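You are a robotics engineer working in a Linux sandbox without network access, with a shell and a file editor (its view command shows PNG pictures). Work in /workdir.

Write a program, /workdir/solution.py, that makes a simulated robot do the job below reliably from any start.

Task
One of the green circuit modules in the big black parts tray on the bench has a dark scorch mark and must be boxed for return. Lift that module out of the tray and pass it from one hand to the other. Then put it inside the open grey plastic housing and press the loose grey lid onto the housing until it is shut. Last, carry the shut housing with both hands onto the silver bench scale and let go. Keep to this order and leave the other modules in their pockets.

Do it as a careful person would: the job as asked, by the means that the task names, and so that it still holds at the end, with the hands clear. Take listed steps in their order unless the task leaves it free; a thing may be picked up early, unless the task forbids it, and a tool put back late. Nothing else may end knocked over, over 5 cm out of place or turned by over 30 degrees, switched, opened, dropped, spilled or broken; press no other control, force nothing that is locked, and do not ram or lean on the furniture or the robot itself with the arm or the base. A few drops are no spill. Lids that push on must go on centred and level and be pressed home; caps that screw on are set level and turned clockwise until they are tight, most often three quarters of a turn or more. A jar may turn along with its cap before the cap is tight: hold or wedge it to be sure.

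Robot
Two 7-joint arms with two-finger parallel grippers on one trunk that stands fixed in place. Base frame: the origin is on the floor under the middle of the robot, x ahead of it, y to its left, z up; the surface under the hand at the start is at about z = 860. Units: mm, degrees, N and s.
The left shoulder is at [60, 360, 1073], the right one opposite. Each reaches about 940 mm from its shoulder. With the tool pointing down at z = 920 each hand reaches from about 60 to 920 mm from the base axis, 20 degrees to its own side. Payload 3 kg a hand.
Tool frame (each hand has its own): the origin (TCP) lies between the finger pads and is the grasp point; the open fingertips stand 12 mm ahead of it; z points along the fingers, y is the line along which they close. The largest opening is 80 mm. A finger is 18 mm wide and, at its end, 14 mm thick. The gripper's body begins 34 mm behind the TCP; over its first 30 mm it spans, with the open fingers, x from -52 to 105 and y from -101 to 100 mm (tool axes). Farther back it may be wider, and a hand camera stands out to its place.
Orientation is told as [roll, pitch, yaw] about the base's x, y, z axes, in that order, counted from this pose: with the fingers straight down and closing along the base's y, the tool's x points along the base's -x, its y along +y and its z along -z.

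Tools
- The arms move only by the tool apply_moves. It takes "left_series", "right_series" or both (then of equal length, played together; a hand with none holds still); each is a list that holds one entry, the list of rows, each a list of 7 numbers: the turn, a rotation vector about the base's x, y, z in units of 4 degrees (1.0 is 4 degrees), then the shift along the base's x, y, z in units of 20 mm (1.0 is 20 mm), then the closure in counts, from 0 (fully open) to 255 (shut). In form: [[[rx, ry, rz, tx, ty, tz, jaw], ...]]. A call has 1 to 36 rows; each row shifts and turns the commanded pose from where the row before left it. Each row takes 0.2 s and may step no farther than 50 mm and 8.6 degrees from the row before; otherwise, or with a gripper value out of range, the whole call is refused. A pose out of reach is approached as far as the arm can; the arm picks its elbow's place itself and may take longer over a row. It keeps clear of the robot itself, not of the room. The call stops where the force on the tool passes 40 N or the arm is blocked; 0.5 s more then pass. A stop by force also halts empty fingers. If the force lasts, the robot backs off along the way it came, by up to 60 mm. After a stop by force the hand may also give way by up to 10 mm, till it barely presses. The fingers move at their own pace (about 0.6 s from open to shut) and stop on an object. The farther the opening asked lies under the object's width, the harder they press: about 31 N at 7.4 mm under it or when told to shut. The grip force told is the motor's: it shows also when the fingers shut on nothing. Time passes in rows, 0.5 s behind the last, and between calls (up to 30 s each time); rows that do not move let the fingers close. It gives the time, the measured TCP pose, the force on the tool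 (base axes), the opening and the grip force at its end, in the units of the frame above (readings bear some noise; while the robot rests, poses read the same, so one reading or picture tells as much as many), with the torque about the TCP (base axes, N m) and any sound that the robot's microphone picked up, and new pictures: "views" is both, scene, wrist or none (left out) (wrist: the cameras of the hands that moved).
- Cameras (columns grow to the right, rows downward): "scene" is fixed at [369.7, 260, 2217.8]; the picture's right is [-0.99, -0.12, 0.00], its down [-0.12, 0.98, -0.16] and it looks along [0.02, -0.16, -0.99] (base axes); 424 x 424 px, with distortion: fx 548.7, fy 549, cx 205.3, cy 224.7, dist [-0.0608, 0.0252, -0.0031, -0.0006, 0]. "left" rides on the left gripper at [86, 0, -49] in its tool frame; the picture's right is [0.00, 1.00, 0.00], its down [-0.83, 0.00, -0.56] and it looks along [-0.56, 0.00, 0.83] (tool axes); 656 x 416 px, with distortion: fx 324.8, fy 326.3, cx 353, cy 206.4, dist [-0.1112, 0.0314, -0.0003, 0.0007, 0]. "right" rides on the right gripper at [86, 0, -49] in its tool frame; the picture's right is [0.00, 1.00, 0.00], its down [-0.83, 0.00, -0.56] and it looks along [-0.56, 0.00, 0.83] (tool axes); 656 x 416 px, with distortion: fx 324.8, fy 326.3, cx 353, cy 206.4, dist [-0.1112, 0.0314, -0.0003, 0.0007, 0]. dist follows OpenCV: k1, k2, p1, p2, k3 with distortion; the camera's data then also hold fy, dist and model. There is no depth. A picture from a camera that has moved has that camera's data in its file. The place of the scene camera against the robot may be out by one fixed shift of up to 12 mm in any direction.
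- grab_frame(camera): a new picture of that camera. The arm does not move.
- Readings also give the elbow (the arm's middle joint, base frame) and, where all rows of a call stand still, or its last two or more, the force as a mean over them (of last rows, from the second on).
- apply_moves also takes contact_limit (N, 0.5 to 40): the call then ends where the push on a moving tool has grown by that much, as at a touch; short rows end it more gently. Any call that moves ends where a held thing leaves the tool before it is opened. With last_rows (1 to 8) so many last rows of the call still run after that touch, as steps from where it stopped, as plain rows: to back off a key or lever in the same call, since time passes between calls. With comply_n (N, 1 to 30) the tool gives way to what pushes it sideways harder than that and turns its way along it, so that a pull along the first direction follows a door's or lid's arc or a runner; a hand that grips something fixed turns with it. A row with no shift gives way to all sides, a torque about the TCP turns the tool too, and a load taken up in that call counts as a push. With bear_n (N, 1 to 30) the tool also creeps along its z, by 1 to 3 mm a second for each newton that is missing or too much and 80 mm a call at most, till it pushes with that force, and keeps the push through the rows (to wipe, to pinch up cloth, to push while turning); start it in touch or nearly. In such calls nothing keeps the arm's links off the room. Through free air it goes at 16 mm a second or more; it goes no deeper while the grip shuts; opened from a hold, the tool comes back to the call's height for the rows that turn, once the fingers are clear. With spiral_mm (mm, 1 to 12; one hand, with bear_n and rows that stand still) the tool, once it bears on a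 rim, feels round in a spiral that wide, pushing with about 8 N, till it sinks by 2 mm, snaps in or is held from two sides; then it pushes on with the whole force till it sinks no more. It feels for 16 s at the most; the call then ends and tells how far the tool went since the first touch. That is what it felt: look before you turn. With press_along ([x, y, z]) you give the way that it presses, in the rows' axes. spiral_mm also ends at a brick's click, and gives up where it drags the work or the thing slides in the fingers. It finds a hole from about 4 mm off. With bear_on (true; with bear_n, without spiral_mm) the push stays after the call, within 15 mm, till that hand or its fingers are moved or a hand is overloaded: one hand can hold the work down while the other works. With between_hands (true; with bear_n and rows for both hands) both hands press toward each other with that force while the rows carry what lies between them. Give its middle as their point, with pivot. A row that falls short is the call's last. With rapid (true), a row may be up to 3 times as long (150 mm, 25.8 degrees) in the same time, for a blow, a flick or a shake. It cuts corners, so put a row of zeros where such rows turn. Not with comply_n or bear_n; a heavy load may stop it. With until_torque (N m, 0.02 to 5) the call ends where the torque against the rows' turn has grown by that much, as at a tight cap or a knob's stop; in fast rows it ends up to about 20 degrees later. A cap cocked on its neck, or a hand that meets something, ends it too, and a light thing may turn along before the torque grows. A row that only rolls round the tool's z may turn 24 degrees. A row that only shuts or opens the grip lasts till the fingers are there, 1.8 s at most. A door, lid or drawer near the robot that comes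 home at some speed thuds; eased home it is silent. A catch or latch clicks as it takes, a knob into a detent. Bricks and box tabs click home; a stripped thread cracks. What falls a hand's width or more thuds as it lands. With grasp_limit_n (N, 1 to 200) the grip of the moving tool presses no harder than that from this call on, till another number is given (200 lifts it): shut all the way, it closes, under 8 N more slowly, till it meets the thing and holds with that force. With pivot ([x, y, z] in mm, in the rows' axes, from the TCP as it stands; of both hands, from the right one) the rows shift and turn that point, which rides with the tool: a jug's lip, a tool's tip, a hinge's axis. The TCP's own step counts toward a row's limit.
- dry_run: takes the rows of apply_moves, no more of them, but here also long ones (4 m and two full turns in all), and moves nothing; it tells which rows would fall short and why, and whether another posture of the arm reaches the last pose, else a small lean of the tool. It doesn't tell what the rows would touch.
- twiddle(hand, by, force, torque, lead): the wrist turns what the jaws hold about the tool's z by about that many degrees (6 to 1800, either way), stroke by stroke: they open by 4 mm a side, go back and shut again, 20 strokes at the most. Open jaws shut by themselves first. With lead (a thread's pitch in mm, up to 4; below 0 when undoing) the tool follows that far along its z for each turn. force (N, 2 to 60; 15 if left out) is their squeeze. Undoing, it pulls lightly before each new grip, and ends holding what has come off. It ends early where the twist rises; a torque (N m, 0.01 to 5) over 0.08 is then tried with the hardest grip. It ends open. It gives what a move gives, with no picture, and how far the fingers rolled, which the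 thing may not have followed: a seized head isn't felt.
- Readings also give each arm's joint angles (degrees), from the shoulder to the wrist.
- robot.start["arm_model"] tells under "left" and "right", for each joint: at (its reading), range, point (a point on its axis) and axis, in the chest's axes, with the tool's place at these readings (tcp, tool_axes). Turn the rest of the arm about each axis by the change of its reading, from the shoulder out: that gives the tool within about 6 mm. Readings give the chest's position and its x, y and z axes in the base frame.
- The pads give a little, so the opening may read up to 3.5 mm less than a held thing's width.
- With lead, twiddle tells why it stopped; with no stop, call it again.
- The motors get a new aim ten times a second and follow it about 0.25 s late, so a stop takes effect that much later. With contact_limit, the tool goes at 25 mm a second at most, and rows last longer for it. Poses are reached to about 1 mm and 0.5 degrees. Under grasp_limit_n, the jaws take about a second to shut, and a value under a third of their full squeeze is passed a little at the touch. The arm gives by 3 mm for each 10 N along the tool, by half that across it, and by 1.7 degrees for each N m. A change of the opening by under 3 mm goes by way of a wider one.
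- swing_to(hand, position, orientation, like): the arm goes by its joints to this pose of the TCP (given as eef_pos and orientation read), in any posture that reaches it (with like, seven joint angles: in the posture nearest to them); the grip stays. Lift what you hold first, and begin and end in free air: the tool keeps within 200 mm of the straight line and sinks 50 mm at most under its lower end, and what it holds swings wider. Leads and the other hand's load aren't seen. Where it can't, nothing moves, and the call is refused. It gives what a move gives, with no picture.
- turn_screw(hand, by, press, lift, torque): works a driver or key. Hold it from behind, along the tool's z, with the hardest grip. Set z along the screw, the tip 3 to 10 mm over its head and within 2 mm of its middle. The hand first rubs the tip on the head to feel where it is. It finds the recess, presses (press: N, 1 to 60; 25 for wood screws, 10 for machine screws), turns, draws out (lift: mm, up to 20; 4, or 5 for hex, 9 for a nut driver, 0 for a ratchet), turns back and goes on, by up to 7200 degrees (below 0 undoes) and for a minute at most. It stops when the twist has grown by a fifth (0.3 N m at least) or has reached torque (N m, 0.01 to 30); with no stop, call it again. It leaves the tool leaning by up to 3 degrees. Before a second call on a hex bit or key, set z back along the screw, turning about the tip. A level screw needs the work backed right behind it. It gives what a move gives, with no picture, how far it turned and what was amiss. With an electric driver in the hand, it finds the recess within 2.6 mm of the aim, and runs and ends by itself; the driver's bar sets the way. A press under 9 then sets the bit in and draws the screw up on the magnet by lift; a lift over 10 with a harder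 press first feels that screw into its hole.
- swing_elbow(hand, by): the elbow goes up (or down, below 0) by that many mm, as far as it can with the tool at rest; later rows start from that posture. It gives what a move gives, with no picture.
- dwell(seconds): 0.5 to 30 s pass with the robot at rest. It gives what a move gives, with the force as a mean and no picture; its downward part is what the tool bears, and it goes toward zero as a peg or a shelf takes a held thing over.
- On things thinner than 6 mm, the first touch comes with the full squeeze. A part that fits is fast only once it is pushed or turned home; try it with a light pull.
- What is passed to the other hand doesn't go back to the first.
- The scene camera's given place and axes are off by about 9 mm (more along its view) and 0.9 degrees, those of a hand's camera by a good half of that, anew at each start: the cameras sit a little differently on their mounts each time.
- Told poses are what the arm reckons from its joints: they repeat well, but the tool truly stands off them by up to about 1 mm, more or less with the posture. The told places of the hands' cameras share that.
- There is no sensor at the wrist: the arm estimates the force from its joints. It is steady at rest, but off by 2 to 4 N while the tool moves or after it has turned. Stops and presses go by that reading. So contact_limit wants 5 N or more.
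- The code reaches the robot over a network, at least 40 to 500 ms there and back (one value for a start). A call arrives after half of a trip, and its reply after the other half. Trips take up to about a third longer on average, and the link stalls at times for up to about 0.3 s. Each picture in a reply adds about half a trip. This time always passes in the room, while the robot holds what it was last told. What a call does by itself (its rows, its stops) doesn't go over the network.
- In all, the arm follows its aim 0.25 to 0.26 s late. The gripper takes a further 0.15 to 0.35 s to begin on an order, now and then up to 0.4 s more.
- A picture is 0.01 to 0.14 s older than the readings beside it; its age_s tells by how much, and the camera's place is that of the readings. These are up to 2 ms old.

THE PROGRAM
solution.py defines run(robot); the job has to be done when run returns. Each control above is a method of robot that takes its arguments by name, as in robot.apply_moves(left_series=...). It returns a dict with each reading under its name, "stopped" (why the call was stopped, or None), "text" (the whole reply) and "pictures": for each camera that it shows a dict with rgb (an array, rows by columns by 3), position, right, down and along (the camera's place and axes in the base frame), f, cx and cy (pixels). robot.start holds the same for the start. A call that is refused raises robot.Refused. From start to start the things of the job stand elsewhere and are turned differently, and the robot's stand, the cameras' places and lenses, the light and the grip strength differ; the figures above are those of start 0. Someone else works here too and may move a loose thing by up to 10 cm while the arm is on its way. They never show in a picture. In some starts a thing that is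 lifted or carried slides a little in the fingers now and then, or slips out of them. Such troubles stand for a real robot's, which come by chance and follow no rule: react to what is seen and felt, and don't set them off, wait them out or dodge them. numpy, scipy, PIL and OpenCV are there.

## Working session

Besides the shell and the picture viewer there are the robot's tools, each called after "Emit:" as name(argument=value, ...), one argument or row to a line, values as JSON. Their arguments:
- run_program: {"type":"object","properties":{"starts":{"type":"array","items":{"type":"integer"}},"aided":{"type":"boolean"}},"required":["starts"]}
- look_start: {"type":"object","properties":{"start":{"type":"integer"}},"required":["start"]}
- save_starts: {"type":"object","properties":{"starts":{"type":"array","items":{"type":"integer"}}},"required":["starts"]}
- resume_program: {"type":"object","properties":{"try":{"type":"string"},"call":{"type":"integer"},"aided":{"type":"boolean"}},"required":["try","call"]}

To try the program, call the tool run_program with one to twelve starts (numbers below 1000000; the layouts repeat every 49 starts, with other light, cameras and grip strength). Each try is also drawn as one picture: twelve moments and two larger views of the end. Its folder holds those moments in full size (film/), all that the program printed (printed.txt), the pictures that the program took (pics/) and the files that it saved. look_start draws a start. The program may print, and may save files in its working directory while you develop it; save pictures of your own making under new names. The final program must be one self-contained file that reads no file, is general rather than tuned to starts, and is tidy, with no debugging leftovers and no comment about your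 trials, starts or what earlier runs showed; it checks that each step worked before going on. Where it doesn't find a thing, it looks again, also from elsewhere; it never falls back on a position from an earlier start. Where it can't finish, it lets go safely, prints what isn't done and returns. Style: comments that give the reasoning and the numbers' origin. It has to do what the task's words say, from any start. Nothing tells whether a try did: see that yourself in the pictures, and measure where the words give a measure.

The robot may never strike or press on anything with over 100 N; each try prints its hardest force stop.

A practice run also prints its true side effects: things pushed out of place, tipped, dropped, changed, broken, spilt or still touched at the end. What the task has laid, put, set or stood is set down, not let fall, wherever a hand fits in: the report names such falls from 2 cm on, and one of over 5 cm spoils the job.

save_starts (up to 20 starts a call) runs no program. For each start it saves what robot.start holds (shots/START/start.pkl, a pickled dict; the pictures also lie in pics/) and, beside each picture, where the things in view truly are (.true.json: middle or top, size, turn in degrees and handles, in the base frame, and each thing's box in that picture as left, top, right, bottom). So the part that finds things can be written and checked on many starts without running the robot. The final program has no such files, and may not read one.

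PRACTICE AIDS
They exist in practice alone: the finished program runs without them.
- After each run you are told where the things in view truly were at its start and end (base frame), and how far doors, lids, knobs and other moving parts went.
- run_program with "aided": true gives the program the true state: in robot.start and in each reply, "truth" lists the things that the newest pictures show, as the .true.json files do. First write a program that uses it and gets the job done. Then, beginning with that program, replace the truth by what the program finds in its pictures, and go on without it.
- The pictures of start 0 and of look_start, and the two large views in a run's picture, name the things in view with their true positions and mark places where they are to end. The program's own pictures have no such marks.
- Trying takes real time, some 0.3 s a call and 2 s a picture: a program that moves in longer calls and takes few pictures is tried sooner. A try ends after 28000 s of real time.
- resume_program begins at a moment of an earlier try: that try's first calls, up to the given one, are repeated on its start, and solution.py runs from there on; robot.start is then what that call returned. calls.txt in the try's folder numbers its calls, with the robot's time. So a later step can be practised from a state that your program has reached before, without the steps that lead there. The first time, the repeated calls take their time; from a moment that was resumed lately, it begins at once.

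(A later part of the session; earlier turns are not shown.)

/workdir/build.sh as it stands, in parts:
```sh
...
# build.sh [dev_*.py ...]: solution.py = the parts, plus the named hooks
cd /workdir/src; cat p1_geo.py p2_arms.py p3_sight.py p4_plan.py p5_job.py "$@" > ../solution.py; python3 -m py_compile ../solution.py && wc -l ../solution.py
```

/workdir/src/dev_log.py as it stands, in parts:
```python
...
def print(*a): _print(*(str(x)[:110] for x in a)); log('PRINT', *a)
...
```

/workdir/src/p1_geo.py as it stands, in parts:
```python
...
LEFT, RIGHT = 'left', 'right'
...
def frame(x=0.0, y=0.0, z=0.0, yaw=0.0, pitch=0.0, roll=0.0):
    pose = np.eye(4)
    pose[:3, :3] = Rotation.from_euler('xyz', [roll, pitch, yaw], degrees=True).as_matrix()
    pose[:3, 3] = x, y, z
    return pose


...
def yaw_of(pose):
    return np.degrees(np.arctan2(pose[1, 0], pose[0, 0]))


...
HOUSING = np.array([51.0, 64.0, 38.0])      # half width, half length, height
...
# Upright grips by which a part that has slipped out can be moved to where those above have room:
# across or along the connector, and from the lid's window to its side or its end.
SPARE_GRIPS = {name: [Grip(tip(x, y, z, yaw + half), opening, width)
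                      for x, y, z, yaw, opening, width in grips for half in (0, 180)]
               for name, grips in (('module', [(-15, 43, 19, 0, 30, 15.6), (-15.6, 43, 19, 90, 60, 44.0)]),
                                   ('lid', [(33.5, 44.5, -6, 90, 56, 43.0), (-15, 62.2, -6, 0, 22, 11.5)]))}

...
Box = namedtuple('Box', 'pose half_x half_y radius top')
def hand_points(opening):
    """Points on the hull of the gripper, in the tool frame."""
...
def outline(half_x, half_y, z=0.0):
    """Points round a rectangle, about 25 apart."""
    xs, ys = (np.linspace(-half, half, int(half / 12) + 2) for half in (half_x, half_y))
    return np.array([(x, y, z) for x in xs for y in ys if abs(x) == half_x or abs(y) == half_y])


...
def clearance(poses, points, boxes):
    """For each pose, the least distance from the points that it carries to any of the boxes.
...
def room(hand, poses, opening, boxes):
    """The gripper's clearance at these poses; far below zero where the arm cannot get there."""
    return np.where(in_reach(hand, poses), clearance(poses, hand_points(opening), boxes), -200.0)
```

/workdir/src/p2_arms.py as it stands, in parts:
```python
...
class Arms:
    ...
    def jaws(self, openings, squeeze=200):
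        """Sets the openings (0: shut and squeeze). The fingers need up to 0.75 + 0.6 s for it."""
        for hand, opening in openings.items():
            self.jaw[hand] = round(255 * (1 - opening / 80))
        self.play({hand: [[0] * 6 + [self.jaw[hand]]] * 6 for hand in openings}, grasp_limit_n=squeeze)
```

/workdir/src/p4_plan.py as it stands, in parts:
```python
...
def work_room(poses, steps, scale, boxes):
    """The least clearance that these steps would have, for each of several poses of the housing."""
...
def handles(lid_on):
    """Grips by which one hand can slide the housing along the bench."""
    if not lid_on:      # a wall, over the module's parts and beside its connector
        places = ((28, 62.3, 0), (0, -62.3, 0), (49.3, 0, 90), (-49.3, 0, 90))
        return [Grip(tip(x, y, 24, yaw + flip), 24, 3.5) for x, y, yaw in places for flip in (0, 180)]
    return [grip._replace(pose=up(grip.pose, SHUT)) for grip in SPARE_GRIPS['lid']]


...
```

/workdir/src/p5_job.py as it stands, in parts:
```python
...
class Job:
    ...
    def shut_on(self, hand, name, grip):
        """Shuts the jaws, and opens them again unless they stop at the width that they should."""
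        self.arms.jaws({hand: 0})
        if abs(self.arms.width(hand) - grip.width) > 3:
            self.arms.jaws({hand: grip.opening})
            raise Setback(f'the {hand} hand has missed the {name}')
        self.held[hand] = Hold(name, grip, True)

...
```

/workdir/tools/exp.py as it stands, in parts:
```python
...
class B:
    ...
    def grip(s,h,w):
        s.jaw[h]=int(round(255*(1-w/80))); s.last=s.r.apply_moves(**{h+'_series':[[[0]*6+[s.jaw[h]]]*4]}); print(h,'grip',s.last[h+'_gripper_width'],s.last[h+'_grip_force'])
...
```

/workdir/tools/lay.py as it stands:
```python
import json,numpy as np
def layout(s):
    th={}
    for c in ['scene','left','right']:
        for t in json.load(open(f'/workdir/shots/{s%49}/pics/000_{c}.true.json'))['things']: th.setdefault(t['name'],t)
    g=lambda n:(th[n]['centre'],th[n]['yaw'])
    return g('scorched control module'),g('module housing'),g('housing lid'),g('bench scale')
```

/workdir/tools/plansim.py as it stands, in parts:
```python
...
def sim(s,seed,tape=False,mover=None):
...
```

```bash
cd /workdir; cat > /tmp/l20.py <<'E'
import sys; sys.argv=['x']; __name__='m'
exec(open('/workdir/tools/plansim.py').read())
s=20
(m,_),(h,hy),(l,ly),(sc,sy)=layout(s); print(m,h,hy,l,sc,sy)
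S=frame(sc[0],sc[1],860,sy)
for tape in (0,1):
  boxes={'tray':Box(frame(m[0]-97+300,m[1]+170-400,860),285,385,15,965),'tester':Box(frame(l[0]+139+150,l[1]+553+130,860),150,130,0,933),
      'scale':Box(S,70,95,15,881),'lid':Box(frame(l[0],l[1],860,ly),55,68,0,918),'stand':Box(frame(l[0]-20*tape,l[1],860,ly),0,20*(1-tape),58,908)}
  for x in range(456,290,-12):
    row=''
    for y in range(84,-60,-12):
        P=np.array([frame(x,y,860,a) for a in range(0,360,10)])
        fr=clearance(P,outline(*HOUSING[:2],5.),boxes.values())
        w=np.minimum(work_room(P,['carry'],S,boxes),fr); w2=np.minimum(work_room(P,['module','lid','carry'],S,boxes),fr)
        row+=f' {max(fr.max(),-9):3.0f}/{max(w.max(),-9):3.0f}/{max(w2.max(),-9):3.0f}'.replace(' ','').rjust(10)
    print(x,row)
E
python3 /tmp/l20.py
```

```text
[634.0, 137.0, 924.0] [400.0, -3.0, 879.0] -90.0 [400.0, -130.0, 913.0] [388.0, 179.0, 869.0] 103.0
456   -9/-9/-9  -9/-9/-9  -8/-9/-9   4/-9/-9   9/-9/-6  17/-9/-1  19/-9/-0  17/-9/-1   9/-9/-2   0/-9/-4  -9/-9/-9  -9/-9/-9
444   -9/-9/-9  -9/-9/-9  -9/-9/-9   1/-9/-9  13/-9/-5  21/-9/-2  26/-9/-0  21/-9/-1   9/-9/-2  -3/-9/-3  -9/-9/-9  -9/-9/-9
432   -9/-9/-9  -9/-9/-9  -9/-9/-9  -2/-9/-7  10/-9/-7  22/-9/-4  24/-8/-0  21/-9/-3   9/-9/-6  -3/-9/-3  -9/-9/-9  -9/-9/-9
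420   -9/-9/-9  -9/-9/-9  -9/-9/-9  -4/-9/-9   7/-9/-3  19/-9/-3  24/-5/-0  21/-9/-3   9/-9/-2  -3/-9/-7  -9/-9/-9  -9/-9/-9
408   -9/-9/-9  -9/-9/-9  -9/-9/-9  -7/-9/-9   5/-9/-9  16/-9/-4  26/-6/-0  21/-9/-4   9/-9/-9  -3/-9/-7  -9/-9/-9  -9/-9/-9
396   -9/-9/-9  -9/-9/-9  -9/-9/-9  -9/-9/-9   2/-9/-9  14/-9/-4  25/-8/-0  21/-9/-1   9/-9/-2  -3/-9/-9  -9/-9/-9  -9/-9/-9
384   -9/-9/-9  -9/-9/-9  -9/-9/-9  -9/-9/-9  -1/-9/-9  11/-7/-5  23/-2/-1  21/-9/-1   9/-9/-4  -3/-9/-9  -9/-9/-9  -9/-9/-9
372   -9/-9/-9  -9/-9/-9  -9/-9/-9  -9/-9/-9  -2/-9/-9   9/-9/-3   21/2/-1  21/-3/-1   9/-6/-4  -3/-9/-3  -9/-9/-9  -9/-9/-9
360   -9/-9/-9  -9/-9/-9  -9/-9/-9  -9/-9/-9  -4/-9/-9   8/-8/-6    19/2/6    21/6/0   9/-1/-4  -3/-6/-3  -9/-9/-9  -9/-9/-9
348   -9/-9/-9  -9/-9/-9  -9/-9/-9  -9/-9/-9  -7/-9/-9   5/-7/-7    17/5/3   21/11/0    9/6/-2  -3/-3/-3  -9/-9/-9  -9/-9/-9
336   -9/-9/-9  -9/-9/-9  -9/-9/-9  -9/-9/-9  -8/-8/-9   3/-4/-4    15/5/0   23/11/3   12/9/-1   1/-3/-3  -9/-9/-9  -9/-9/-9
324   -9/-9/-9  -9/-9/-9  -9/-9/-9  -9/-9/-9  -9/-9/-9     2/1/1    13/2/2   24/11/0   13/9/-1    3/1/-3  -5/-8/-9  -9/-9/-9
312   -9/-9/-9  -9/-9/-9  -9/-9/-9  -9/-9/-9  -9/-9/-9   1/-1/-1    11/4/6  23/11/-0    16/9/2    7/4/-3  -0/-2/-9  -6/-7/-9
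300   -9/-9/-9  -9/-9/-9  -9/-9/-9  -9/-9/-9  -8/-9/-8     2/1/1   13/11/7   23/10/6   21/10/5   12/9/-0    6/1/-2  -1/-6/-6
456   -9/-9/-9  -9/-9/-9  -8/-9/-9   4/-9/-9   9/-9/-6  17/-9/-1  19/-9/-0  17/-9/-1  10/-9/-2   0/-9/-4  -9/-9/-9  -9/-9/-9
444   -9/-9/-9  -9/-9/-9  -9/-9/-9   1/-9/-9  13/-9/-5  21/-9/-2  26/-9/-0  21/-9/-1   9/-9/-2  -3/-9/-3  -9/-9/-9  -9/-9/-9
432   -9/-9/-9  -9/-9/-9  -9/-9/-9  -2/-9/-7  10/-9/-7  22/-9/-4  24/-8/-0  22/-9/-3  10/-9/-6  -2/-9/-9  -9/-9/-9  -9/-9/-9
420   -9/-9/-9  -9/-9/-9  -9/-9/-9  -4/-9/-9   7/-9/-3  19/-9/-3  24/-5/-0  21/-6/-1   9/-9/-9  -3/-9/-7  -9/-9/-9  -9/-9/-9
408   -9/-9/-9  -9/-9/-9  -9/-9/-9  -7/-9/-9   5/-9/-9  16/-9/-4  26/-6/-0  21/-6/-3   9/-9/-8  -3/-9/-7  -9/-9/-9  -9/-9/-9
396   -9/-9/-9  -9/-9/-9  -9/-9/-9  -9/-9/-9   2/-9/-9  14/-9/-4  25/-8/-0  21/-8/-1   9/-9/-4  -3/-9/-9  -9/-9/-9  -9/-9/-9
384   -9/-9/-9  -9/-9/-9  -9/-9/-9  -9/-9/-9  -1/-9/-9  11/-7/-5  23/-2/-1  21/-6/-0   9/-9/-4  -3/-9/-7  -9/-9/-9  -9/-9/-9
372   -9/-9/-9  -9/-9/-9  -9/-9/-9  -9/-9/-9  -2/-9/-9   9/-9/-3   21/2/-1  21/-3/-1   9/-6/-4  -2/-9/-2  -9/-9/-9  -9/-9/-9
360   -9/-9/-9  -9/-9/-9  -9/-9/-9  -9/-9/-9  -4/-9/-9   8/-8/-6    19/2/6    21/6/2    9/2/-3  -3/-6/-3  -9/-9/-9  -9/-9/-9
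348   -9/-9/-9  -9/-9/-9  -9/-9/-9  -9/-9/-9  -7/-9/-9   5/-7/-7    17/5/3   22/13/1   10/6/-2  -2/-2/-2  -9/-9/-9  -9/-9/-9
336   -9/-9/-9  -9/-9/-9  -9/-9/-9  -9/-9/-9  -8/-8/-9   3/-4/-4    15/5/0   23/11/3   12/9/-1   1/-3/-3  -9/-9/-9  -9/-9/-9
324   -9/-9/-9  -9/-9/-9  -9/-9/-9  -9/-9/-9  -9/-9/-9     2/1/1    13/2/2   24/11/0   13/9/-1    3/1/-2  -5/-8/-9  -9/-9/-9
312   -9/-9/-9  -9/-9/-9  -9/-9/-9  -9/-9/-9  -9/-9/-9   1/-1/-1    11/4/6  23/11/-0    16/9/2    7/4/-3  -0/-2/-9  -6/-7/-9
300   -9/-9/-9  -9/-9/-9  -9/-9/-9  -9/-9/-9  -8/-9/-8     2/1/1   13/11/7   23/10/6   21/10/5   12/9/-0    6/1/-2  -1/-6/-6
```

```bash
cd /workdir; cat > /tmp/l20.py <<'E'
import sys; sys.argv=['x']; __name__='m'
exec(open('/workdir/tools/plansim.py').read())
np.set_printoptions(precision=0,suppress=True,linewidth=200)
ok,out,j=sim(20,1); print(out); H=j.at['shut housing']; print(H[:3,3],yaw_of(H)); b=j.boxes('shut housing')
for g in handles(True): print(room(LEFT,H@g.pose,g.opening,b.values()),room(RIGHT,H@g.pose,g.opening,b.values()),{k:round(float(clearance(H@g.pose,hand_points(g.opening),[v]))) for k,v in b.items()})
A=np.arange(-150,-20,10); print(A)
for x in (348,324,306):
  for y in (12,6,0,-6,-12):
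    P=np.array([frame(x,y,860,a) for a in A]); print(x,y,np.maximum(np.minimum(work_room(P,['carry'],j.at['scale'],b),clearance(P,outline(*HOUSING[:2],5.),b.values())),-9))
E
python3 /tmp/l20.py
```

```text
20: [module slide 12/10] FAIL carry there is no room to work at the housing t16
[404.   6. 860.] -77.32480221811713
20.762046973926033 20.762046973926033 {'tray': 27, 'tester': 200, 'stand': 21, 'scale': 84}
-11.343399390984018 -11.343399390984018 {'tray': -11, 'tester': 200, 'stand': 21, 'scale': 84}
-26.94651946300064 -200.0 {'tray': -27, 'tester': 200, 'stand': 93, 'scale': 70}
-200.0 -26.94651946300064 {'tray': -27, 'tester': 200, 'stand': 93, 'scale': 70}
[-150 -140 -130 -120 -110 -100  -90  -80  -70  -60  -50  -40  -30]
348 12 [-9. -9. -9. -9. -9.  5. -3. -2. -9. -9. -9. -9. -9.]
348 6 [-9. -9. -8. -9. -9. 11.  3. -5. -9. -9. -9. -9. -9.]
348 0 [-9. -9. -9. -7. -9. 11.  9.  0. -9. -9. -9. -9. -5.]
348 -6 [-9. -9. -9. -9. -9.  5. 10. -3. -9. -9. -9. -9. -9.]
348 -12 [-9. -9. -9. -9. -9. -1.  6. -6. -9. -9. -9. -9. -9.]
324 12 [-9. -9. -9. -9. -9.  2. -3. -1. -9. -9. -9. -9. -9.]
324 6 [-9. -9. -9. -9. -9.  8. -2. -7. -9. -9. -9. -9. -9.]
324 0 [-9. -9. -9. -9. -9. 11.  3. -5. -9. -9. -9. -9. -9.]
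324 -6 [-9. -9. -9. -7. -8.  5.  9.  1. -5. -9. -9. -9. -8.]
324 -12 [-9. -9. -9. -9. -9. -1.  9.  7.  0. -9. -9. -9. -9.]
306 12 [-9. -9. -9. -9. -9.  3.  7.  5. -9. -9. -9. -9. -9.]
306 6 [-9. -9. -9. -9. -5.  5.  3. -1. -9. -9. -9. -9. -9.]
306 0 [-9. -9. -9. -9. -3. 10. -1. -6. -9. -9. -4. -7. -9.]
306 -6 [-9. -9. -9. -8. -2.  8.  5. -3. -9. -5. -7. -9. -9.]
306 -12 [-9. -9. -9. -9. -1.  2. 10.  3. -3.  1. -9. -9. -9.]
```

```bash
cd /workdir; cat > tools/sub.py <<'E'
def sub(p,*pairs):
    p='/workdir/src/'+p; s=open(p).read()
    for a,b in pairs:
        assert s.count(a)==1,(p,a,s.count(a))
        s=s.replace(a,b)
    open(p,'w').write(s)
E
python3 - <<'E'
import sys; sys.path.insert(0,'/workdir/tools')
from sub import sub
sub('p1_geo.py',
("""# across or along the connector, and from the lid's window to its side or its end.
""","""# across or along the connector; from the lid's window to its side or its end, or spread in the window.
"""),
("""('lid', [(33.5, 44.5, -6, 90, 56, 43.0), (-15, 62.2, -6, 0, 22, 11.5)]))}""",
"""('lid', [(33.5, 44.5, -6, 90, 56, 43.0), (-15, 62.2, -6, 0, 22, 11.5),
                                            (-16, 44.3, -5.5, 90, 10, 25.0)]))}"""))
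sub('p5_job.py',
('''        """Shuts the jaws, and opens them again unless they stop at the width that they should."""
        self.arms.jaws({hand: 0})
''','''        """Shuts the jaws (or spreads them), and undoes that unless they stop where they should."""
        self.arms.jaws({hand: 0 if grip.width < grip.opening else grip.width + 7})
'''))
E
./build.sh dev_log.py; export OMP_NUM_THREADS=1; cat > /tmp/l20.py <<'E'
import sys; sys.argv=['x']; __name__='m'
exec(open('/workdir/tools/plansim.py').read())
for k in range(4): print(sim(20,k)[1])
E
python3 /tmp/l20.py
```

```text
1508 ../solution.py
20: [module slide 12/10] [carry slide 61/-10] leans [8, 2] off [ 0. -0.] room 11 t10
20: [module slide 12/10] [carry slide 48/-20] leans [0, 2] off [ 0. -0.] room 12 t7
20: [module slide 12/10] [carry slide 48/-20] leans [0, 2] off [ 0. -0.] room 9 t7
20: [module slide 12/10] [carry slide 48/-20] leans [0, 2] off [ 0. -0.] room 9 t8
```

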